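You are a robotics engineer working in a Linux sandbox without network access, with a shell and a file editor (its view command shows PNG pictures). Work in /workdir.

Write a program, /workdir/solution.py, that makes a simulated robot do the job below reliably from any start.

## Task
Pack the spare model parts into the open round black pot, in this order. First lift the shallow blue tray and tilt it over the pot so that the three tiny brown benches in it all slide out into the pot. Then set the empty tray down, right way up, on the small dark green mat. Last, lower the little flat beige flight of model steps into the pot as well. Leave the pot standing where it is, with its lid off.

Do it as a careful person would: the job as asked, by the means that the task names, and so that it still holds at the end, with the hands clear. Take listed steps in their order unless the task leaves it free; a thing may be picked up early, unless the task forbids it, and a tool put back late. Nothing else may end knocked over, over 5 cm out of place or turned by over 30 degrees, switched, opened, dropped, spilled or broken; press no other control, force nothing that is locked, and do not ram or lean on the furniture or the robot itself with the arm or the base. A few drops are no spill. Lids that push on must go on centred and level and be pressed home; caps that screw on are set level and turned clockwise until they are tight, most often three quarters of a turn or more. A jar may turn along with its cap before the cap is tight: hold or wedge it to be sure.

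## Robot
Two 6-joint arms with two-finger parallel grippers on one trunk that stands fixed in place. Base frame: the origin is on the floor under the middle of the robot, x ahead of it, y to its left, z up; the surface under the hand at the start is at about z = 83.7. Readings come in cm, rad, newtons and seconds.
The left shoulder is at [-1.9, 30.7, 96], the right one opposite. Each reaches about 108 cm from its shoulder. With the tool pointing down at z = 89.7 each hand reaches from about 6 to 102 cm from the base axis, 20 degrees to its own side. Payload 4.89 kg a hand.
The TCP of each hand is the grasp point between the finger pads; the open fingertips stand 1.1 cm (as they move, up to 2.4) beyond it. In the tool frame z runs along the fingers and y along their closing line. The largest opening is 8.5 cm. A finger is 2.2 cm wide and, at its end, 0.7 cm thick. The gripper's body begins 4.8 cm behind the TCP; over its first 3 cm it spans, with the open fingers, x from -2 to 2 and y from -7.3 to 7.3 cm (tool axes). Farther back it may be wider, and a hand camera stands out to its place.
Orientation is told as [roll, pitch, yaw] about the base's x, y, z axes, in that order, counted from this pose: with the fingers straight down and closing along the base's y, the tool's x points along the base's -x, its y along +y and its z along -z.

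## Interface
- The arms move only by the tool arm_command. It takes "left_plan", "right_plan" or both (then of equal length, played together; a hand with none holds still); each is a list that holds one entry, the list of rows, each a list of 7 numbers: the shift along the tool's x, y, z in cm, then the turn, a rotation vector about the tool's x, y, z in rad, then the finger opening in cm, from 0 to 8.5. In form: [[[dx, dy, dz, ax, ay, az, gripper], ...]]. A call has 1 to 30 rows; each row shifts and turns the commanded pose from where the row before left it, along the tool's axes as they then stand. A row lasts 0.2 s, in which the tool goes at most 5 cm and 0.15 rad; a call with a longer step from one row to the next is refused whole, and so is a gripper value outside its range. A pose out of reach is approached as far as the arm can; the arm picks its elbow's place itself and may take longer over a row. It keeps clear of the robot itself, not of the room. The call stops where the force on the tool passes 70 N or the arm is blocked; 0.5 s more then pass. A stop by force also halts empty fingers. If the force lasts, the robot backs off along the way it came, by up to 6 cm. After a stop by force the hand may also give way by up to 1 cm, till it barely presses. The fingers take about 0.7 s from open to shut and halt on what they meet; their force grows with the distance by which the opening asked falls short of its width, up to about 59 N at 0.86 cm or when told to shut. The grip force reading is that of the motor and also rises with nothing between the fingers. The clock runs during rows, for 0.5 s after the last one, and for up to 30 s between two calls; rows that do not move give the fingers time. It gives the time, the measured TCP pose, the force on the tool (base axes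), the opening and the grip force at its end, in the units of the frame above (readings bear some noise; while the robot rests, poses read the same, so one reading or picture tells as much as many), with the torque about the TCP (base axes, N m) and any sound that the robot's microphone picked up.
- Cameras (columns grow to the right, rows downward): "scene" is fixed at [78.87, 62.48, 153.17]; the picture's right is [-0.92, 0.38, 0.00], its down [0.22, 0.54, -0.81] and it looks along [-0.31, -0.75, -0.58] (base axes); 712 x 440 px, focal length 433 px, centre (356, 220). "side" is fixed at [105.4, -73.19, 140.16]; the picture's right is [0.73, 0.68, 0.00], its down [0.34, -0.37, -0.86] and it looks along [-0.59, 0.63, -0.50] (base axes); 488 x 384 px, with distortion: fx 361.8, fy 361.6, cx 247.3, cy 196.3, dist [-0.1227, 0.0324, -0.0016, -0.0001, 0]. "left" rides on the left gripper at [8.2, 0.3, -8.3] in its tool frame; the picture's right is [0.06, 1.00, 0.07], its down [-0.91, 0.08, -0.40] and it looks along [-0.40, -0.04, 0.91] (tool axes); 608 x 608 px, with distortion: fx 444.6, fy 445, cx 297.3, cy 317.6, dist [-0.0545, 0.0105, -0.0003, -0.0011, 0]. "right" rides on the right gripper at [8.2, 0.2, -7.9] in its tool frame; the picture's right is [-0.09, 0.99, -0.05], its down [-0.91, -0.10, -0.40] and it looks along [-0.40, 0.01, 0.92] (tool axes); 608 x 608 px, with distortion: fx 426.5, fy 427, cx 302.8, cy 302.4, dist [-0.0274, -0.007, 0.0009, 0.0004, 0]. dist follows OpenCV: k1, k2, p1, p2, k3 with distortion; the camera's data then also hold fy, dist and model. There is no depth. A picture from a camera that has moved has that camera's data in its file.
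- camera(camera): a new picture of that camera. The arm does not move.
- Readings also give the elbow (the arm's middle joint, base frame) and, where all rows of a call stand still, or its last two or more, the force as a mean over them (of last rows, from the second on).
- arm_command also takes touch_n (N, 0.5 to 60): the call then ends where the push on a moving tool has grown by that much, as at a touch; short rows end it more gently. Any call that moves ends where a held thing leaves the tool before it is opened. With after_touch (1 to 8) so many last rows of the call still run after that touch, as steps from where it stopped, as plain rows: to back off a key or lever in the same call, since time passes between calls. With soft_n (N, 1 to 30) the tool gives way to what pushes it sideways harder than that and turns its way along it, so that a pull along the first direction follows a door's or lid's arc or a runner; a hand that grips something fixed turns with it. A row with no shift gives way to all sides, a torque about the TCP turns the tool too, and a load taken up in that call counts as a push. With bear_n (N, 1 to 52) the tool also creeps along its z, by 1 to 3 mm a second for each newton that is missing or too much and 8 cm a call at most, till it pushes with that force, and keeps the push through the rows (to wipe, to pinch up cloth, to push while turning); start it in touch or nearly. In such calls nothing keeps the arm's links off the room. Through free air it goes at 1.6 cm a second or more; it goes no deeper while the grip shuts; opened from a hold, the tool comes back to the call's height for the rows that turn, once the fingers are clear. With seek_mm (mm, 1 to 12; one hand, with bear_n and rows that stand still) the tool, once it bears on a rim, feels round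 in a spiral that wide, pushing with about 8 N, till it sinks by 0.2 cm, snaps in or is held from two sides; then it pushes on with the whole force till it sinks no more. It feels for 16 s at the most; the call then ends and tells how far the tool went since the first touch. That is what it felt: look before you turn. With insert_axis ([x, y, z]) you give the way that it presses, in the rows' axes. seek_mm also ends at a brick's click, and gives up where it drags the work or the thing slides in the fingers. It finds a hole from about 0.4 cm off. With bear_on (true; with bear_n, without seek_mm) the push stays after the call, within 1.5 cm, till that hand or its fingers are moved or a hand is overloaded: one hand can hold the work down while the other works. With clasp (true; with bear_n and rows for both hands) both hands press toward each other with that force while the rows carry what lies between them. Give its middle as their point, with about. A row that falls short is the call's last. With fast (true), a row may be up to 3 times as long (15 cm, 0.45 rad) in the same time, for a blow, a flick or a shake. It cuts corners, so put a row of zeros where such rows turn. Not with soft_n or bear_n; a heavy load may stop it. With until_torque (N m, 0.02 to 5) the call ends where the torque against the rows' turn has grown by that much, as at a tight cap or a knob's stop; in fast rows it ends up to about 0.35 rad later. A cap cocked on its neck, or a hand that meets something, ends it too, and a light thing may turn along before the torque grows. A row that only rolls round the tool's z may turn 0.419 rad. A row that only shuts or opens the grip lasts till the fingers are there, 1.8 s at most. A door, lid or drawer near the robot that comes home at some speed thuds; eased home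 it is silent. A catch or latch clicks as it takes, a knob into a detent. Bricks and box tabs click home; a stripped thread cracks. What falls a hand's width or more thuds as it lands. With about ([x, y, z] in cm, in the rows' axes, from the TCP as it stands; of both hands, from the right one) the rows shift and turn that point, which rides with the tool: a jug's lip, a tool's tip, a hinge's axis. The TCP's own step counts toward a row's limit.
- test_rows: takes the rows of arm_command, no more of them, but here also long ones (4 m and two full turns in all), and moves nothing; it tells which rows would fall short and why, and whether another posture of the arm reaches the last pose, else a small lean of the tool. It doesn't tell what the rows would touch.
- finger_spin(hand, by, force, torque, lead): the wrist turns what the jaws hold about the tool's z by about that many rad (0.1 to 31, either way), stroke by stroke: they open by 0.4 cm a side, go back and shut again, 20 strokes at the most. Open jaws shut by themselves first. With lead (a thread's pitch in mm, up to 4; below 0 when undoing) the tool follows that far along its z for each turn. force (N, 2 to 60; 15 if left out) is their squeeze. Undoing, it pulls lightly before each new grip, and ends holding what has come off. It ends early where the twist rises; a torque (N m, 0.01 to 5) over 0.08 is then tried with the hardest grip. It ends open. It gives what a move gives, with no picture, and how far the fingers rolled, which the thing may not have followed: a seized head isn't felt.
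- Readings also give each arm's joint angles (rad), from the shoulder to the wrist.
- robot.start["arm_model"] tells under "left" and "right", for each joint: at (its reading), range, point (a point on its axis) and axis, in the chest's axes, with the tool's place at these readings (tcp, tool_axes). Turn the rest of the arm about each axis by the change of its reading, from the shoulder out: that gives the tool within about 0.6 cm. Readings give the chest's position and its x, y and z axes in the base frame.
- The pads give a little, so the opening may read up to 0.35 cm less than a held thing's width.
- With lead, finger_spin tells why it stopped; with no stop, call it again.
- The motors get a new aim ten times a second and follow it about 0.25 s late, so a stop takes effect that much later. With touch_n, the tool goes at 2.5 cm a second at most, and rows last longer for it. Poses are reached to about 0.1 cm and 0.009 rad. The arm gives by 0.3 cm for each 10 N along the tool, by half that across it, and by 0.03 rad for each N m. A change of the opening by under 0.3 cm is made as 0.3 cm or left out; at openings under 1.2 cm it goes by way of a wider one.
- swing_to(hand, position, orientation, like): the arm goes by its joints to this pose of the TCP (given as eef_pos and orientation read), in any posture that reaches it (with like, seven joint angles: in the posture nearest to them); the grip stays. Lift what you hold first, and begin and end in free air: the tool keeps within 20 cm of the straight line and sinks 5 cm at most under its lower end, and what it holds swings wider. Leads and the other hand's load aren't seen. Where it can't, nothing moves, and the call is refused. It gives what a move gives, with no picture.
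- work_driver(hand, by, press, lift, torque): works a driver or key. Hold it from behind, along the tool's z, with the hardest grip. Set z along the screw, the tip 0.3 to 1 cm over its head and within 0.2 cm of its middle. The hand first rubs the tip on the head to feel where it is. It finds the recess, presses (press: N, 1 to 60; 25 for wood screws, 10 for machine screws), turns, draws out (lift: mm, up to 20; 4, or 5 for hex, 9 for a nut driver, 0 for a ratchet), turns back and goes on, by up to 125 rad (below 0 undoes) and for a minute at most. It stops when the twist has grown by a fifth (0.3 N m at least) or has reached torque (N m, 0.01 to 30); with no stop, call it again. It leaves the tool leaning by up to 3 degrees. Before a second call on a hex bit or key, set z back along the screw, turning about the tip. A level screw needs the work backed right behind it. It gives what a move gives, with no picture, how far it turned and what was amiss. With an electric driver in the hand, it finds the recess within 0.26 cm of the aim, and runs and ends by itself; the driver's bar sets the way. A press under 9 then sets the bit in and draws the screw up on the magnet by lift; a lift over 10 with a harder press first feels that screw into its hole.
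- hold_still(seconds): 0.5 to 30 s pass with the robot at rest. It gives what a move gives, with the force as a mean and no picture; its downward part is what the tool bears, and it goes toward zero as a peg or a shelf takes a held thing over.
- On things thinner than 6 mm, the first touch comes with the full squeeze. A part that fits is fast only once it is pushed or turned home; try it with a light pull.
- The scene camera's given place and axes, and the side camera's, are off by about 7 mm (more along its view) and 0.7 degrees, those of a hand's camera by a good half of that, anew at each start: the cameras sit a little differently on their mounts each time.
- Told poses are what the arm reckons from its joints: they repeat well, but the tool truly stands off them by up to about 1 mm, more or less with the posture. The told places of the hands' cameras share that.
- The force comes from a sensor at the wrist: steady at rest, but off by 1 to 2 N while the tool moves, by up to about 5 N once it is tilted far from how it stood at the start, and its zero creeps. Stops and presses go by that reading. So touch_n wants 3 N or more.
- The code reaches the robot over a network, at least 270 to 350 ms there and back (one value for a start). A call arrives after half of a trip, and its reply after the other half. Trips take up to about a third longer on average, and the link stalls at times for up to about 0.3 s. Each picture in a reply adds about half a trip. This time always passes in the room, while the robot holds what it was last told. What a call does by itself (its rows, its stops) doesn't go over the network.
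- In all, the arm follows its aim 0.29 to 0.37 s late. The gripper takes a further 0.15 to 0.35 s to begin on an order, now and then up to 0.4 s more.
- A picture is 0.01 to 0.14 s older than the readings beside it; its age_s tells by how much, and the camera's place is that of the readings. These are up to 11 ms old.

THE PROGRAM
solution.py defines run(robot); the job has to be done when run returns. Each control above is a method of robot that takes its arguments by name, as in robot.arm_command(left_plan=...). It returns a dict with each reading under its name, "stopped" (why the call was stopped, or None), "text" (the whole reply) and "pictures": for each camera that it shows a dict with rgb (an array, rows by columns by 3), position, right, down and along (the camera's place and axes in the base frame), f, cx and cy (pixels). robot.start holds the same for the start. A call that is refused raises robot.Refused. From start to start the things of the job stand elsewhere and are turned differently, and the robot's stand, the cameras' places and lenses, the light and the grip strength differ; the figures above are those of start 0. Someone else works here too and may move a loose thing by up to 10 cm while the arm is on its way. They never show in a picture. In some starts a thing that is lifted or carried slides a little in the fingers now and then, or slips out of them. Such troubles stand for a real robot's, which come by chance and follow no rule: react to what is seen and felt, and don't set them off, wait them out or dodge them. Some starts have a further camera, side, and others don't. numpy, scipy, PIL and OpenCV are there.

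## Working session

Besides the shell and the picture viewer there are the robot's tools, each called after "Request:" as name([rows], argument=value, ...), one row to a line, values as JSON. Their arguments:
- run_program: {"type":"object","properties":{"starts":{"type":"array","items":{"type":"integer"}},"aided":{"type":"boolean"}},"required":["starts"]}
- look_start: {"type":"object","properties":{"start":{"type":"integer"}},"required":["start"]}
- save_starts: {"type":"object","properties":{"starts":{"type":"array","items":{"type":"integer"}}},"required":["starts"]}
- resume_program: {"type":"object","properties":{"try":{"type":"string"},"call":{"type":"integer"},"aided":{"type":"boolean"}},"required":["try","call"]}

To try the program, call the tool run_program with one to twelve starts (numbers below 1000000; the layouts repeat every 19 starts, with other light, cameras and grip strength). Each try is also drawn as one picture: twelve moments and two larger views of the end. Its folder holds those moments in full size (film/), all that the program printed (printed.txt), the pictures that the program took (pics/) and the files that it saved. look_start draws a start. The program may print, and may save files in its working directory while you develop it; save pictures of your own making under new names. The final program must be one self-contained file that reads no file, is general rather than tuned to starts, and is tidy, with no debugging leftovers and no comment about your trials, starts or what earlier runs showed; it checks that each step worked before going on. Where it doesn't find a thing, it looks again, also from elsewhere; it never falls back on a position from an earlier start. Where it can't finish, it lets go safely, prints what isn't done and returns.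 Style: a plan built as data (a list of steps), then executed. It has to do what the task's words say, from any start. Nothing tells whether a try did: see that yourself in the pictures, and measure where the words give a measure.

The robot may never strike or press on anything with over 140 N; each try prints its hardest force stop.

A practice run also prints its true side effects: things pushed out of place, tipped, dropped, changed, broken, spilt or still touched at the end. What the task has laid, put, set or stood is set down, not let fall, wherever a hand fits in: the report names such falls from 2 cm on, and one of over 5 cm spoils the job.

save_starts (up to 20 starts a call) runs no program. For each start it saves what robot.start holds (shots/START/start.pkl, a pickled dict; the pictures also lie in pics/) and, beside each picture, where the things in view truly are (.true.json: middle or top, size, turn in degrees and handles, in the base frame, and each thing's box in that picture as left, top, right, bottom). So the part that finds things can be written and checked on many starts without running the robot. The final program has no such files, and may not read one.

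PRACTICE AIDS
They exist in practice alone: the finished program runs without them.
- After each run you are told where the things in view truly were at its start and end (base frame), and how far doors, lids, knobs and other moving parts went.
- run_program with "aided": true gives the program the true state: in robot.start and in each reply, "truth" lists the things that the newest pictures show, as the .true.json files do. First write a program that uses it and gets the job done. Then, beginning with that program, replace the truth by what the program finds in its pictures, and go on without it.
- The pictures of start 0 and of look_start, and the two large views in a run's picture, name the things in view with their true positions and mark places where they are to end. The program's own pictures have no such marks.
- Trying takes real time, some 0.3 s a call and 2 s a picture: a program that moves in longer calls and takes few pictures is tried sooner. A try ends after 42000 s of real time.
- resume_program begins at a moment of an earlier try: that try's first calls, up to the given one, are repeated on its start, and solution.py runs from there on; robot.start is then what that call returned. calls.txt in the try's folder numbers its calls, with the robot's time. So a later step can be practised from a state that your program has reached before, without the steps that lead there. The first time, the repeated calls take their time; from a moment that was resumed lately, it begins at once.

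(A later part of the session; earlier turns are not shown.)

Request:
run_program(starts=[29,34,22,25], aided=true)

```text
start 29: the program ran to its end; ended at 121 s after 68 calls; force stops 0; side effects: none; picture: runs/019_start29/film.png
truly, at the start (base frame, cm): parts tray middle [61.2, 4.3, 88.0], turned -87.0 degrees; airbrush cleaning pot middle [64.4, -13.9, 90.3], turned -135.0 degrees; model waiting bench middle [59.7, 4.2, 87.7], turned -87.0 degrees; model waiting bench middle [62.7, 4.4, 87.7], turned -87.0 degrees; model waiting bench middle [61.2, 4.3, 87.7], turned -87.0 degrees; small craft mat middle [84.1, -2.1, 87.0], turned -87.0 degrees; model entrance steps middle [73.8, 20.8, 87.3], turned -161.0 degrees
truly, at the end (base frame, cm): parts tray middle [83.9, -2.4, 88.6], turned -85.0 degrees; airbrush cleaning pot middle [64.4, -13.9, 90.3], turned -135.0 degrees; model waiting bench middle [62.7, -8.9, 86.9], turned -169.0 degrees; model waiting bench middle [58.0, -4.3, 86.9], turned -144.0 degrees; model waiting bench middle [69.3, -1.3, 86.9], turned -63.0 degrees; small craft mat middle [84.1, -2.1, 87.0], turned -87.0 degrees; model entrance steps middle [73.8, 20.8, 87.3], turned -161.0 degrees; cleaning pot lid middle [66.7, -40.8, 91.5], turned -87.0 degrees; magnifier middle [84.8, 14.8, 92.7], turned to -0.4 degrees (shut -5.0, open 95.0); wired light strip middle [96.7, 8.4, 102.6], turned -93.0 degrees; clip arm middle [95.3, 9.2, 99.8], turned to -0.0 degrees (shut -60.0, open 60.0); clip wing nut middle [93.4, 10.2, 97.0], turned to -0.0 degrees (shut -180.0, open 90.0); magnifier wing nut middle [90.8, 14.8, 96.0], turned to 0.0 degrees (shut -180.0, open 90.0); crocodile clip middle [96.4,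 8.9, 100.5], turned to -0.1 degrees (shut 0.0, open 26.0); yellow strip lead middle [96.9, -4.6, 95.5]; blue strip lead middle [94.5, 1.9, 91.7]
truly, parts that move: magnifier turns from -5 (shut) to 95 (open) degrees: -0.2 at the start, -0.4 to -0.2 on the way, -0.4 at the end; magnifier wing nut turns from -180 (shut) to 90 (open) degrees: 0 at the start, 0 to 0 on the way, 0 at the end; spare clamp pin turns from -50 (shut) to 50 (open) degrees: -0 at the start, -0 to -0 on the way, -0 at the end; spare-clamp wing nut turns from -180 (shut) to 90 (open) degrees: 0 at the start, 0 to 0 on the way, 0 at the end; stand cross bar turns from -60 (shut) to 60 (open) degrees: 0 at the start, 0 to 0 on the way, 0 at the end; clip wing nut turns from -180 (shut) to 90 (open) degrees: -0 at the start, -0 to -0 on the way, -0 at the end; bar wing nut turns from -180 (shut) to 90 (open) degrees: 0 at the start, 0 to 0 on the way, 0 at the end; clip arm turns from -60 (shut) to 60 (open) degrees: -0 at the start, -0 to -0 on the way, -0 at the end
done

start 34: the program ran to its end; ended at 120 s after 68 calls; force stops 0; side effects: none; picture: runs/019_start34/film.png
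truly, at the start (base frame, cm): parts tray middle [62.1, 4.3, 84.8], turned -86.0 degrees; airbrush cleaning pot middle [59.0, -22.4, 87.1], turned -72.0 degrees; model waiting bench middle [60.6, 4.2, 84.5], turned -86.0 degrees; model waiting bench middle [63.6, 4.4, 84.5], turned -86.0 degrees; model waiting bench middle [62.1, 4.3, 84.5], turned -86.0 degrees; small craft mat middle [84.8, -1.6, 83.8], turned -86.0 degrees; model entrance steps middle [58.8, 49.9, 84.1], turned 128.0 degrees
truly, at the end (base frame, cm): parts tray middle [85.1, -1.6, 85.2], turned -85.0 degrees; airbrush cleaning pot middle [59.0, -22.4, 87.1], turned -72.0 degrees; model waiting bench middle [58.1, -21.4, 84.2], turned 104.0 degrees; model waiting bench middle [61.1, -22.2, 84.3], turned 7.0 degrees; model waiting bench middle [58.3, -20.5, 84.7], turned 60.0 degrees; small craft mat middle [84.8, -1.6, 83.8], turned -86.0 degrees; model entrance steps middle [58.8, 49.9, 84.1], turned 128.0 degrees; cleaning pot lid middle [68.3, -40.0, 88.2], turned -86.0 degrees; magnifier middle [85.2, 15.1, 89.3], turned to -0.3 degrees (shut -5.0, open 95.0); wired light strip middle [97.1, 9.0, 99.0], turned -92.0 degrees; clip arm middle [95.7, 9.8, 96.3], turned to -0.0 degrees (shut -60.0, open 60.0); clip wing nut middle [93.8, 10.7, 93.5], turned to 0.0 degrees (shut -180.0, open 90.0); yellow strip lead middle [97.5, -3.8, 92.1]; crocodile clip middle [96.8, 9.5, 97.0], turned to -0.0 degrees (shut 0.0, open 26.0); magnifier wing nut middle [91.2, 15.2, 92.6], turned to 0.0 degrees (shut -180.0, open 90.0); pliers handle middle [95.3, -10.6, 86.4], turned to 34.0 degrees (shut 0.0, open 50.0)
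truly, parts that move: magnifier turns from -5 (shut) to 95 (open) degrees: -0.2 at the start, -0.3 to -0.2 on the way, -0.3 at the end; magnifier wing nut turns from -180 (shut) to 90 (open) degrees: 0 at the start, 0 to 0 on the way, 0 at the end; spare-clamp wing nut turns from -180 (shut) to 90 (open) degrees: 0 at the start, 0 to 0 on the way, 0 at the end; spare clamp pin turns from -50 (shut) to 50 (open) degrees: -0 at the start, -0 to -0 on the way, -0 at the end; stand cross bar turns from -60 (shut) to 60 (open) degrees: 0 at the start, 0 to 0 on the way, 0 at the end; clip wing nut turns from -180 (shut) to 90 (open) degrees: 0 at the start, 0 to 0 on the way, 0 at the end; clip arm turns from -60 (shut) to 60 (open) degrees: -0 at the start, -0 to -0 on the way, -0 at the end; crocodile clip turns from 0 (shut) to 26 (open) degrees: -0 at the start, -0 to -0 on the way, -0 at the end
done

start 22: the program ran to its end; ended at 117 s after 68 calls; force stops 0; side effects: none; picture: runs/019_start22/film.png
truly, at the start (base frame, cm): parts tray middle [60.0, 5.2, 85.5], turned -85.0 degrees; airbrush cleaning pot middle [56.7, -11.5, 87.8], turned -72.0 degrees; model waiting bench middle [58.5, 5.1, 85.2], turned -85.0 degrees; model waiting bench middle [61.5, 5.4, 85.2], turned -85.0 degrees; model waiting bench middle [60.0, 5.2, 85.2], turned -85.0 degrees; small craft mat middle [82.8, -0.7, 84.5], turned -85.0 degrees; model entrance steps middle [60.6, 17.4, 84.8], turned -84.0 degrees; magnifier middle [83.2, 16.2, 90.1], turned to -0.2 degrees (shut -5.0, open 95.0)
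truly, at the end (base frame, cm): parts tray middle [82.5, -0.8, 85.9], turned -85.0 degrees; airbrush cleaning pot middle [56.7, -11.5, 87.8], turned -72.0 degrees; model waiting bench middle [58.7, -7.6, 84.9], turned 154.0 degrees; model waiting bench middle [60.5, -9.0, 85.2], turned -117.0 degrees; model waiting bench middle [57.6, -10.8, 84.9], turned -83.0 degrees; small craft mat middle [82.8, -0.7, 84.5], turned -85.0 degrees; model entrance steps middle [69.0, 18.1, 84.8], turned -83.0 degrees; cleaning pot lid middle [66.3, -39.3, 89.0], turned -85.0 degrees; magnifier middle [83.2, 16.2, 90.0], turned to -0.3 degrees (shut -5.0, open 95.0); magnifier wing nut middle [89.2, 16.2, 93.3], turned to 0.0 degrees (shut -180.0, open 90.0); clip wing nut middle [91.9, 11.7, 94.3], turned to 0.0 degrees (shut -180.0, open 90.0); clip arm middle [93.8, 10.7, 97.0], turned to -0.0 degrees (shut -60.0, open 60.0); wired light strip middle [95.1, 10.0, 99.8], turned -92.0 degrees; crocodile clip middle [94.8, 10.5, 97.7], turned to -0.1 degrees (shut 0.0, open 26.0); yellow strip lead middle [95.8, -2.9, 92.8]; blue strip lead middle [93.4, 3.8, 89.1]
truly, parts that move: magnifier turns from -5 (shut) to 95 (open) degrees: -0.2 at the start, -0.3 to -0.2 on the way, -0.3 at the end; magnifier wing nut turns from -180 (shut) to 90 (open) degrees: 0 at the start, 0 to 0 on the way, 0 at the end; spare-clamp wing nut turns from -180 (shut) to 90 (open) degrees: 0 at the start, 0 to 0 on the way, 0 at the end; spare clamp pin turns from -50 (shut) to 50 (open) degrees: -0 at the start, -0 to -0 on the way, -0 at the end; stand cross bar turns from -60 (shut) to 60 (open) degrees: 0 at the start, 0 to 0 on the way, 0 at the end; clip wing nut turns from -180 (shut) to 90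 (open) degrees: 0 at the start, 0 to 0 on the way, 0 at the end; clip arm turns from -60 (shut) to 60 (open) degrees: -0 at the start, -0 to -0 on the way, -0 at the end; crocodile clip turns from 0 (shut) to 26 (open) degrees: -0.1 at the start, -0.1 to -0.1 on the way, -0.1 at the end
done

start 25: the program ran to its end; ended at 120 s after 68 calls; force stops 0; side effects: none; picture: runs/019_start25/film.png
truly, at the start (base frame, cm): parts tray middle [54.7, 4.5, 84.5], turned -84.0 degrees; airbrush cleaning pot middle [50.3, -14.1, 86.7], turned -87.0 degrees; model waiting bench middle [53.2, 4.3, 84.1], turned -84.0 degrees; model waiting bench middle [56.2, 4.7, 84.1], turned -84.0 degrees; model waiting bench middle [54.7, 4.5, 84.1], turned -84.0 degrees; small craft mat middle [77.6, -0.8, 83.5], turned -84.0 degrees; model entrance steps middle [49.0, 34.0, 83.8], turned 153.0 degrees; magnifier middle [77.6, 16.0, 89.0], turned to -0.2 degrees (shut -5.0, open 95.0); cleaning pot lid middle [62.1, -39.9, 87.9], turned -84.0 degrees; magnifier wing nut middle [83.6, 16.2, 92.3], turned to 0.0 degrees (shut -180.0, open 90.0); clip wing nut middle [86.3, 11.7, 93.2], turned to 0.0 degrees (shut -180.0, open 90.0); clip arm middle [88.3, 10.8, 96.0], turned to -0.0 degrees (shut -60.0, open 60.0); wired light strip middle [89.7, 10.1, 98.7], turned -91.0 degrees; spare-clamp wing nut middle [84.1, 25.7, 89.8], turned to -0.0 degrees (shut -180.0, open 90.0); spare clamp pin middle [83.0, 25.6, 88.6], turned to -0.0 degrees (shut -50.0, open 50.0); stand cross bar middle [86.0, 18.2, 91.2], turned to 0.0 degrees (shut -60.0, open 60.0)
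truly, at the end (base frame, cm): parts tray middle [77.4, -0.9, 84.9], turned -84.0 degrees; airbrush cleaning pot middle [50.3, -14.1, 86.7], turned -87.0 degrees; model waiting bench middle [51.3, -17.2, 83.8], turned -50.0 degrees; model waiting bench middle [52.9, -15.8, 83.9], turned 131.0 degrees; model waiting bench middle [50.0, -12.9, 83.9], turned -124.0 degrees; small craft mat middle [77.6, -0.8, 83.4], turned -84.0 degrees; model entrance steps middle [49.0, 34.0, 83.8], turned 153.0 degrees; cleaning pot lid middle [62.1, -39.9, 87.9], turned -84.0 degrees; magnifier middle [77.6, 16.0, 89.0], turned to -0.3 degrees (shut -5.0, open 95.0); clip wing nut middle [86.3, 11.7, 93.2], turned to 0.0 degrees (shut -180.0, open 90.0); wired light strip middle [89.7, 10.1, 98.7], turned -91.0 degrees; clip arm middle [88.3, 10.8, 96.0], turned to -0.0 degrees (shut -60.0, open 60.0); magnifier wing nut middle [83.6, 16.2, 92.3], turned to 0.0 degrees (shut -180.0, open 90.0); crocodile clip middle [89.3, 10.6, 96.7], turned to -0.0 degrees (shut 0.0, open 26.0); yellow strip lead middle [90.8, -2.8, 91.7]
truly, parts that move: magnifier turns from -5 (shut) to 95 (open) degrees: -0.2 at the start, -0.3 to -0.2 on the way, -0.3 at the end; magnifier wing nut turns from -180 (shut) to 90 (open) degrees: 0 at the start, 0 to 0 on the way, 0 at the end; clip wing nut turns from -180 (shut) to 90 (open) degrees: 0 at the start, 0 to 0 on the way, 0 at the end; clip arm turns from -60 (shut) to 60 (open) degrees: -0 at the start, -0 to -0 on the way, -0 at the end; spare-clamp wing nut turns from -180 (shut) to 90 (open) degrees: -0 at the start, -0 to -0 on the way, -0 at the end; spare clamp pin turns from -50 (shut) to 50 (open) degrees: -0 at the start, -0 to -0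 on the way, -0 at the end; stand cross bar turns from -60 (shut) to 60 (open) degrees: 0 at the start, 0 to 0 on the way, 0 at the end; crocodile clip turns from 0 (shut) to 26 (open) degrees: -0 at the start, -0 to -0 on the way, -0 at the end
done
```

```bash
cd /workdir && ls src dev && wc -l src/*.py && cat dev/build.py dev/tail.py dev/ed.py dev/sum.sh
```

```text
dev:
_sol.py
aided_full.py
build.py
cal_005_start1.pkl
cal_005_start11.pkl
cal_005_start2.pkl
cal_005_start3.pkl
cal_005_start4.pkl
cal_005_start5.pkl
cal_005_start8.pkl
cal_005_start9.pkl
cam0.py
ed.py
h.png
lib0.py
m.png
mont.py
off.py
pr.sh
rp.py
scene_a.png
scene_b.png
scene_c.png
sum.sh
t_brown.py
t_cal.py
t_col.py
t_draw.py
t_find.py
t_flip.py
t_in.py
t_lift.py
t_placed.py
t_steps.py
t_track.py
t_v.py
t_x.py
tail.py
truth.py
x.py
x_grip.py
x_miss.py
z.png

src:
a_geometry.py
b_view.py
c_things.py
d_robot.py
e_scene.py
f_job.py
  138 src/a_geometry.py
  163 src/b_view.py
  289 src/c_things.py
  226 src/d_robot.py
  167 src/e_scene.py
  525 src/f_job.py
 1508 total
import glob,sys
src=''.join(open(f).read() for f in sorted(glob.glob('/workdir/src/*.py')))
if 'final' not in sys.argv:
    src+=open('/workdir/dev/tail.py').read()
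    for f in sys.argv[1:]: src+=open(f).read()
open('/workdir/solution.py','w').write(src)
compile(src,'solution.py','exec'); print(len(src.split('\n')),'lines')


# ---- DEV ONLY
import sys as _sys, pickle as _pickle, time as _time, traceback as _tb
np.set_printoptions(precision=2, suppress=True, linewidth=200)
_LOG = []
def _log(*a): _LOG.append(' '.join(str(x) for x in a))
def _th(t): return '%s p%s yaw %.1f tilt %.1f size%s sup %.2f fill %.2f seen %.2f' % (t.kind.name, t.middle, t.pose.yaw, t.pose.tilt, t.size, t.support, t.fill, t.seen)
class _Rec:
    def __init__(s, r):
        s.r = r; s.start = r.start; s.Refused = r.Refused; s.n = 0; s.calls = [('start', None, s.strip(r.start))]
    def strip(s, o):
        o = dict(o); o['pictures'] = {k: {a: b for a, b in p.items() if a != 'rgb'} for k, p in o.get('pictures', {}).items()}; return o
    def camera(s, **k):
        o = s.r.camera(**k); s.n += 1; s.calls.append(('camera', k, s.strip(o))); _log('   [%d] pic' % s.n, k['camera']); return o
    def test_rows(s, **k):
        o = s.r.test_rows(**k); s.n += 1; s.calls.append(('test', k, s.strip(o)))
        if 'every' not in o['text']: _log('   [%d] test' % s.n, o['text'][:110])
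        return o
    def arm_command(s, **k):
        o = s.r.arm_command(**k); s.n += 1; s.calls.append(('arm', k, s.strip(o)))
        for h in HANDS:
            if h + '_plan' in k:
                _log('   [%d] t%.0f' % (s.n, o['t']), h, len(k[h + '_plan'][0]), np.array(o[h + '_eef_pos']), np.degrees(o[h + '_orientation']).round(0), 'F', np.array(o[h + '_wrist_force']), 'gap', o[h + '_finger_gap'], (o['stopped'] or '')[20:62], [l for l in o['text'].split('\n') if not l.startswith(('left_', 'right_', 't:', 'chest', 'stopped', 'left joints', 'right joints'))] or '')
        return o
def _wrap(owner, name, show):
    f = getattr(owner, name) if owner else globals()[name]
    def g(*a, **k):
        r = f(*a, **k); m = show(r, *a, **k)
        if m: _log(m)
        return r
    if owner: setattr(owner, name, g)
    else: globals()[name] = g
_wrap(Scene, 'update', lambda r, s, kind, views: ' update %s %s' % (r, _th(s.things[kind])))
_wrap(Scene, 'survey', lambda r, s, *a: ' table %.2f\n  ' % s.table + '\n  '.join(_th(t) for t in s.things.values()))
_wrap(Scene, 'rest', lambda r, s, h: ' rest ' + h)
_wrap(None, 'fit', lambda r, t, v, fr, *a, **k: t.held and ' held moved %s %.1fdeg %s' % (r.middle - t.middle, r.pose.apart(t.pose)[1], _th(r)))
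_wrap(None, 'benches_in', lambda r, *a: ' benches_in %s' % r)
_wrap(None, 'steps_in', lambda r, *a: ' steps_in %s' % r)
_run = run
def run(robot):
    import builtins
    rec = _Rec(robot); t0 = _time.process_time()
    globals()['print'] = lambda *a: (builtins.print(*a), _log('PRINT', *a))
    for i, st in enumerate(PLAN):
        PLAN[i] = replace(st, act=(lambda st: lambda job: (_log('==', st.name), st.act(job)))(st))
    try: _run(rec)
    except Exception: _log(_tb.format_exc()); raise
    finally:
        _log('cpu', _time.process_time() - t0)
        open('log.txt', 'w').write('\n'.join(_LOG) + '\n'); _pickle.dump(rec.calls, open('calls.pkl', 'wb'))
def edit(p,*pairs):
    p='/workdir/src/'+p; s=open(p).read()
    for a,b in pairs:
        assert s.count(a)==1,(p,a,s.count(a))
        s=s.replace(a,b)
    open(p,'w').write(s)
#!/bin/bash
# brief summary of runs with given prefix
for r in /workdir/runs/$1_*; do echo "$(basename $r): $(grep -E 'PRINT| test | rest |heard|hardest|reach|update False|Traceback' $r/log.txt | cut -c1-${2:-170} | tr '\n' '|')"; done
```

```bash
cd /workdir && cat src/f_job.py | head -420
```

```text
# ------------------------------------------------------------------------------------ handling

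TRAY_FLOOR, TRAY_WALL = 0.4, 0.3
POT_FLOOR, POT_MOUTH, POT_RIM = 0.45, 0.417, 0.43
PINCH_OPENING = 2.0
STEPS_PLAY = 1.4
DEEPEST_IN_POT = 1.5
TILTS, HALFWAY = np.arange(0, 128, 7.5), 10
PADS = Pose(np.array([0.0, 0.0, 1.5]), np.eye(3))


@dataclass(frozen=True)
class Grasp:
    """A tool pose, the opening with which the fingers come to it, and the width that they then close on."""
    pose: Pose
    opening: float
    width: float


def pinches(tray, hand):
    """Grasps with the fingers astride the tray's end wall and a corner of them on its floor.

    The hand leans forward, so that rolling the wrist can later turn the tray past the upright.
    """
    heading = wrap(tray.pose.yaw + 90 + 30 * SIDE[hand], 180) - 30 * SIDE[hand]
    for lean, along in itertools.product((46, 41, 35, 25), (-0.8, 1.0)):
        corner = turn(UP, heading) @ [along, SIDE[hand] * (tray.size[0] - TRAY_WALL) / 2, TRAY_FLOOR]
        axes = tool_axes(heading, lean)
        tcp = tray.pose.p + corner - axes @ [PAD_HALF_WIDTH, 0, tip_reach(PINCH_OPENING)]
        yield Grasp(Pose(tcp, axes), PINCH_OPENING, TRAY_WALL)


def straddles(steps, outward):
    """Upright grasps with a fingertip on the table at each long side of the steps, near their far end.

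    The last one takes them by their ends, which is too wide for the pot but gets them out of a tight spot.
    """
    def upright(tips, heading, width):
        opening = min(width + STEPS_PLAY, WIDE_OPEN)
        return Grasp(Pose(tips + tip_reach(opening) * UP, tool_axes(heading)), opening, width)

    length, width, _ = steps.size
    along, across = (outward + wrap(steps.pose.yaw + by - outward, 180) for by in (0, 90))
    for heading in (along, along + 180):
        yield upright(steps.pose.p + (length / 2 - 1.15) * direction(heading), heading, width)
    yield upright(steps.pose.place([0, -0.15 * width, 0]), across, length)


def pouring(tray, grip, pot, heading, tilt):
    """The tool pose that tips the tray toward its far corner, which stays low over the pot's middle."""
    tool = grip.inverse()
    away = np.array([-np.sign(tool.p[0]), np.sign(tool.R[1, 2]), 0])
    lip = away * (tray.size / 2 - 0.4) + tray.size[2] * UP
    downhill = away * direction(np.interp(tilt, (70, 105), (28, 52)))
    tipped = turn(np.cross(UP, downhill), tilt)
    swing = turn(UP, heading - heading_of(tipped @ tool.R[:, 2]))
    pose = Pose(pot.top - swing @ (downhill + tipped @ lip), swing @ tipped)
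    rim = pot.points(ring(POT_RIM, 1))
    height = 6.0
    while height > 0 and replace(tray, pose=pose.raised(height - 0.1)).distance(rim).min() > 1.2:
        height -= 0.1
    return pose.raised(height) @ tool


def lowered(body, pot, heading, lean):
    """The tool pose that centres the fingers and what they hold in the pot, its free end on the floor."""
    axes = tool_axes(heading, lean)
    outline = np.vstack([body, *finger_ends(np.ptp(body[:, 1]) + 0.4)]) @ axes.T
    centre, _ = cv2.minEnclosingCircle(outline[:, :2].astype(np.float32))
    return Pose(pot.pose.p + POT_FLOOR * UP - at_height(centre, outline[:, 2].min()), axes)


def lowering(body, pot, heading):
    """The fingers are too short for the pot, so they lean until the free end reaches its floor.

    Gives that pose, and a flatter one to go on to as far as the rim allows.
    """
    leans = (lean for lean in range(12, 33) if lowered(body, pot, heading, lean).p[2] > pot.top[2] - DEEPEST_IN_POT)
    lean = next(leans, 33)
    return lowered(body, pot, heading, lean), lowered(body, pot, heading, lean - 12)


def benches_in(tray, view):
    """Whether the view shows anything brown on the tray's floor."""
    x, y = np.mgrid[-0.45:0.45:60j, -0.43:0.43:40j]
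    floor = tray.points(np.stack([x, y, np.full_like(x, 0.3)], -1))
    brown = view.sees(floor) & (sample(view.maps["brown"], view.project(floor)) > 0.4)
    return bool(brown.mean() > 0.005)


def steps_in(pot, view):
    """Whether the view shows something pale of about the steps' size through the pot's mouth."""
    mouth = (view.silhouette(pot.points(ring(0.9 * POT_MOUTH, 1))) & view.free) > 0
    return bool(mouth.any() and view.maps["pale"][mouth].mean() > 0.14)


def lies_on(thing, mat):
    local = mat.pose.inverse().place(thing.points())
    return bool(np.all(np.abs(local[:, :2]) < mat.size[:2] / 2 + 0.4))


class Job:
    """The steps of the job. Each one checks its own outcome and raises Setback if that is not as it should be."""

    def __init__(self, robot):
        self.rig = Rig(robot)
        self.scene = Scene(self.rig)
        self.things = self.scene.things
        self.hand = self.load = self.grip = self.free_place = self.pot_poured_at = None
        self.pourings = self.descents = 0
        self.poured = self.tray_on_mat = self.steps_in_pot = self.inspected = self.hands_clear = False

    # ---- what the hand holds

    def take(self, hand, kind):
        self.hand, self.load = hand, kind
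        self.grip = self.rig.pose(hand).inverse() @ self.things[kind].pose

    def held(self):
        """The load where the hand now has it."""
        self.things[self.load] = replace(self.things[self.load], pose=self.rig.pose(self.hand) @ self.grip, held=True)
        return self.things[self.load]

    def release(self, z):
        """Note that the load has left the hand and lies under it at this height."""
        thing = self.held()
        level = Pose(at_height(thing.middle, z), turn(UP, thing.pose.yaw))
        self.things[self.load] = replace(thing, pose=level, held=False)
        self.load = None

    def feel_load(self):
        if self.rig.gap(self.hand) < self.rig.opening[self.hand] + (0.1 if self.load is TRAY else 0.3):
            raise Slipped("the fingers have closed on nothing")

    def check_load(self, *others):
        """See how the load sits in the fingers; gives the holding hand's picture and the others."""
        self.feel_load()
        views = [self.rig.look(self.hand), *others]
        tool = self.rig.pose(self.hand)
        thing = fit(self.held(), self.scene.unhidden(self.load, views), PINCHED, tool @ PADS)
        if thing.sure:
            self.grip = tool.inverse() @ thing.pose
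            self.held()
        return views

    def watch(self, target, ways=FROM_ASIDE):
        return self.scene.look_at(OTHER[self.hand], target, ways)

    def watch_pot(self):
        """See where the pot stands and how the load sits. Near the pot, it has to be seen."""
        pot = self.things[POT]
        own, other = self.check_load(self.watch(pot.top + 2 * UP))
        seen = self.scene.update(POT, [other] if self.load is TRAY else [own, other])
        if not seen and flat_distance(self.held().middle, pot.middle) < 13:
            self.scene.find(POT, OTHER[self.hand], [other])

    def carry_height(self, *axes):
        """The height of the TCP over the table at which the load, turned in any of these ways, clears the pot."""
        body = self.things[self.load].at(self.grip)
        pot_height = self.things[POT].size[2] if POT in self.things else 1.2 * POT.size[2]
        return pot_height + 2.4 - min((body @ R[2]).min() for R in axes)

    def carry(self, goal):
        """Bring the load straight over the goal; gives the pose there."""
        height = self.carry_height(self.rig.pose(self.hand).R, goal.R)
        over = goal.at_height(self.scene.table + height)
        self.scene.travel(self.hand, over, height, stride=2.2, twist=5.0)
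        self.feel_load()
        return over

    def set_down(self, place):
        """Lower the load to this pose until it touches, let go of it and draw back."""
        rig, hand = self.rig, self.hand
        goal = place @ self.grip.inverse()
        rig.move(hand, [goal.at_height(rig.pose(hand).p[2]), goal.raised(2.5)], stride=1.5)
        touched = rig.move(hand, [goal.raised(-1.0)], stride=0.2, touch=3.5)
        self.feel_load()
        if not touched or rig.pose(hand).p[2] > goal.p[2] + 0.9:
            raise Setback(f"the {self.load.name} did not come to rest where it should")
        self.release(place.p[2])
        rig.grip(hand, rig.gap(hand) + 1.35)
        here = rig.pose(hand)
        back = here.shifted(-6 * direction(tool_heading(here))).at_height(self.scene.table + TRAVEL_HEIGHT)
        rig.move(hand, [here.raised(4.5), back], stride=1.5)

    def put_aside(self):
        """Set the load down on the bare table, where the tray first stood."""
        tool = self.grip.inverse()
        level = turn(UP, -tool_heading(tool))
        place = Pose(self.free_place, level)
        self.carry(place @ tool)
        self.set_down(place)

    # ---- reaching for things

    def hands_for(self, kind):
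        """First the hand on the side away from the pot, which leaves the other one room to watch."""
        aside = self.things[POT].middle[1] - self.things[kind].middle[1]
        return sorted(HANDS, key=lambda hand: SIDE[hand] * aside)

    def choose(self, hand, kind):
        """The first grasp within reach that leaves room to the other things, else the one that leaves most."""
        rig, scene, thing = self.rig, self.scene, self.things[kind]

        def room(grasp):
            return min(scene.room(grasp.pose.place(hand_points(grasp.opening)), kind), 0.4)

        grasps = pinches(thing, hand) if kind is TRAY else straddles(thing, rig.arms[hand].outward(thing.middle))
        reached = [grasp for grasp in grasps
                   if rig.reaches(hand, rig.route(hand, grasp.pose, scene.table + TRAVEL_HEIGHT))]
        return max(reached, key=room, default=None)

    def approach(self, hand, kind, hover):
        """Hover over a grasp until the thing is still seen under it, then feel down to it. Gives the grasp."""
        rig, scene = self.rig, self.scene
        scene.find(kind, hand, [scene.look_at(hand, self.things[kind].middle, FROM_NEAR)])
        for _ in range(4):
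            grasp = self.choose(hand, kind)
            if grasp is None:
                raise Setback(f"the {kind.name} is out of the {hand} hand's reach")
            if not rig.pose(hand).near(grasp.pose.raised(hover), 0.6, 4.0):
                scene.travel(hand, grasp.pose.raised(hover), 13.0, opening=grasp.opening, stride=2.5)
                scene.find(kind, hand, [rig.look(each) for each in HANDS])
                continue
            rig.move(hand, [grasp.pose.raised(hover - 0.5), grasp.pose.raised(-0.8)], stride=0.25, touch=3.5)
            if abs(rig.pose(hand).p[2] - grasp.pose.p[2]) > 0.65:
                raise Setback(f"the fingers did not come down beside the {kind.name} as they should")
            return grasp
        raise Setback(f"the {kind.name} does not stay put")

    # ---- the tray

    def pour_paths(self, hand, grip, first=0):
        """The ways of pouring within the arm's reach, from TILTS[first] on, as (way there, poses, joint angles).

        Where the wrist would come near the table, the tray is held higher by that much.
        """
        rig, arm, table = self.rig, self.rig.arms[hand], self.scene.table
        tray, pot = self.things[TRAY], self.things[POT]
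        headings = [arm.outward(pot.middle) + SIDE[hand] * offset for offset in (12, 0, 24, -12, 36, -24)]
        if first:
            headings = [heading_of(rig.pose(hand).R[:, 2])]
        for heading in headings:
            poses = [pouring(tray, grip, pot, heading, tilt) for tilt in TILTS[first:]]
            lead = [] if first else rig.route(hand, poses[0], table + 12)[:-1]
            joints = rig.reaches(hand, lead + poses)
            if joints:
                lifts = [max(0.0, table + 1.8 - arm.wrist_height(q)) for q in joints[len(lead):]]
                if max(lifts[:-1]) < 3.0:
                    yield lead, [pose.raised(lift) for pose, lift in zip(poses, lifts)], joints

    def tray_hand(self):
        """A hand that reaches the tray and can do the pouring."""
        tray = self.things[TRAY]
        for hand in self.hands_for(TRAY):
            grasp = self.choose(hand, TRAY)
            if grasp and (self.poured or any(self.pour_paths(hand, grasp.pose.inverse() @ tray.pose))):
                return hand
        raise Setback("neither arm can bring the tray over the pot")

    def lift_tray(self):
        rig = self.rig
        hand = self.hand = self.tray_hand()
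        self.scene.update(TRAY, [self.watch(self.things[TRAY].top + 3 * UP)])
        self.approach(hand, TRAY, 3.5)
        if self.free_place is None:
            self.free_place = self.things[TRAY].pose.p
        rig.move(hand, [rig.pose(hand).raised(0.15)])
        if not 0.12 < rig.grip(hand, 0) < 0.8:
            raise Setback("the fingers did not close on the tray's wall")
        self.take(hand, TRAY)
        self.tray_on_mat = False
        here = rig.pose(hand)
        rig.move(hand, [here.at_height(self.scene.table + self.carry_height(here.R))], stride=1.5)
        self.check_load(rig.look(OTHER[hand]))

    def check_bite(self, least):
        """Put the tray down for a new grip if the fingers have too little of its wall left between them."""
        corner = self.grip.inverse().place([PAD_HALF_WIDTH, 0, tip_reach(TRAY_WALL)])
        if self.things[TRAY].size[2] - corner[2] < least:
            self.put_aside()
            raise Setback("the tray had slid too far in the fingers")

    def pour_path(self, first):
        for lead, poses, joints in self.pour_paths(self.hand, self.grip, first):
            self.scene.make_way(self.hand, joints)
            spare = [] if first else [poses[-1] @ poses[-2].inverse() @ poses[-1]]
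            if self.rig.allows(self.hand, lead + poses + spare):
                return poses
        if not first:
            self.put_aside()
        raise Setback("the arm cannot pour from here")

    def aim_pour(self, first):
        """Look at the pot and the tray until the tray, tipped by TILTS[first], is over the pot. Gives the way on."""
        rig, hand = self.rig, self.hand
        for _ in range(4):
            self.watch_pot()
            if not first:
                self.check_bite(1.2)
            poses, here = self.pour_path(first), rig.pose(hand)
            if here.over(poses[0]):
                return poses
            if first:
                rig.move(hand, [here.raised(4), poses[0].raised(4)], stride=1.5, twist=4.0)
            else:
                self.carry(poses[0])
        raise Setback("the pot does not stay put")

    def level_tray(self):
        """Tip the tray back until it is level, drawing it away from the pot once nothing can fall out of it."""
        here, tray, pot = self.rig.pose(self.hand), self.held(), self.pot_poured_at
        if tray.pose.tilt > 25:
            tilts = [tray.pose.tilt, *TILTS[TILTS < tray.pose.tilt - 4][::-1]]
            poses = [pouring(tray, self.grip, pot, heading_of(here.R[:, 2]), tilt) for tilt in tilts]
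            away = direction(heading_of((poses[-1] @ self.grip).p - pot.middle))
            poses = [pose.shifted(here.p - poses[0].p + UP + np.interp(tilt, (45, 85), (7, 0)) * away)
                     for tilt, pose in zip(tilts, poses)]
            self.rig.move(self.hand, poses[1:], stride=3.5, twist=8.0)

    def pour(self):
        rig, hand = self.rig, self.hand
        for first, last in ((0, HALFWAY), (HALFWAY, len(TILTS))):
            poses = self.aim_pour(first)
            self.pot_poured_at = self.things[POT]
            rig.move(hand, poses[:last - first + 1], stride=1.5, twist=3.5)
        self.pourings += 1
        if self.pourings > 1:
            rig.move(hand, [poses[-1].raised(1.5), poses[-1]] * 4)
        rig.grip(hand, 0, rows=3)
        self.level_tray()
        views = self.check_load(self.watch(self.held().middle, FROM_ABOVE))
        if benches_in(self.held(), views[1]):
            raise Setback("a bench is still in the tray")
        self.poured = True

    def place_on_mat(self):
        mat, tool = self.things[MAT], self.grip.inverse()
        heading = wrap(mat.pose.yaw + 90 + 30 * SIDE[self.hand], 180) - 30 * SIDE[self.hand]
        return Pose(at_height(mat.middle, self.scene.table + MAT.size[2]), turn(UP, heading - tool_heading(tool)))

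    def set_tray_on_mat(self):
        hand = self.hand
        self.check_bite(0.9)
        self.carry((self.place_on_mat() @ self.grip.inverse()).shifted(-7 * direction(0)))
        self.scene.find(MAT, OTHER[hand], self.check_load(self.watch(self.things[MAT].top + 3 * UP)))
        self.set_down(self.place_on_mat())
        self.check_tray(hand, [self.rig.look(OTHER[hand])])

    def check_tray(self, hand, views):
        views = [self.scene.look_at(hand, self.things[TRAY].middle, FROM_NEAR_MAT), *views]
        tray = self.scene.find(TRAY, hand, views)
        self.scene.update(MAT, views)
        self.poured = not any(benches_in(tray, view) for view in views)
        self.tray_on_mat = self.poured and lies_on(tray, self.things[MAT])
        if not self.tray_on_mat:
            raise Setback("the tray does not lie empty on the mat")

    # ---- the steps

    def into_pot(self, hand, grip, spare=0.0):
        """The poses for lowering the steps into the pot, at the first heading with reach to spare; or None."""
        rig, pot = self.rig, self.things[POT]
        outward = rig.arms[hand].outward(pot.middle)
        for offset in (8, -10, 25):
            poses = lowering(self.things[STEPS].at(grip), pot, outward + SIDE[hand] * offset)
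            way = [*rig.route(hand, poses[0], self.scene.table + 15), poses[1], poses[1].raised(3)]
            if rig.reaches(hand, [pose.shifted(spare * direction(outward)) for pose in way]):
                return poses
        return None

    def steps_hand(self):
        """A hand that reaches both the steps and the pot, else one that reaches the steps."""
        steps = self.things[STEPS].pose
        grasps = {hand: self.choose(hand, STEPS) for hand in self.hands_for(STEPS)}
        hands = [hand for hand, grasp in grasps.items() if grasp]
        if not hands:
            raise Setback("the steps are out of reach")
        able = (hand for hand in hands if self.into_pot(hand, grasps[hand].pose.inverse() @ steps, spare=2.0))
        return next(able, hands[0])

    def lift_steps(self):
        rig, scene = self.rig, self.scene
        hand = self.hand = self.steps_hand()
        grasp = self.approach(hand, STEPS, self.things[STEPS].size[2] + 1.2)
        before, view = self.things[STEPS], rig.look(hand)
        if not scene.update(STEPS, [view]) or flat_distance(before.middle, self.things[STEPS].middle) > 0.8:
            raise Setback("the steps are no longer between the fingers")
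        scene.remeasure(STEPS, view)
        rig.move(hand, [rig.pose(hand).raised(tip_reach(grasp.width) - tip_reach(grasp.opening))])
        if abs(rig.grip(hand, grasp.width - 0.9) - grasp.width) > 0.5:
            raise Setback("the fingers did not close on the steps")
        scene.update(STEPS, [rig.look(hand)])
        self.take(hand, STEPS)
        rig.move(hand, [rig.pose(hand).raised(3.0)], stride=1.0)
        self.check_load()
        if grasp.width > before.size[1]:
            self.put_aside()

    def aim_steps(self):
        """Look at the pot and the steps until these hang over its middle. Gives the poses for lowering them."""
        rig, hand = self.rig, self.hand
        for _ in range(4):
            self.watch_pot()
            poses = self.into_pot(hand, self.grip)
            if poses is None:
                self.put_aside()
                raise Setback("the pot is out of this arm's reach")
            if rig.pose(hand).over(poses[0]):
                return poses
            self.carry(poses[0])
        raise Setback("the pot does not stay put")

    def lower_steps(self):
        rig, hand = self.rig, self.hand
        pot = self.things[POT].middle
        if flat_distance(self.held().middle, pot) > flat_distance(self.free_place, pot) + 8:
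            self.carry(Pose(self.free_place, tool_axes(rig.arms[hand].outward(self.free_place))))
        steep, flat = self.aim_steps()
        clear = steep.raised(self.things[POT].size[2] + 0.8)
```

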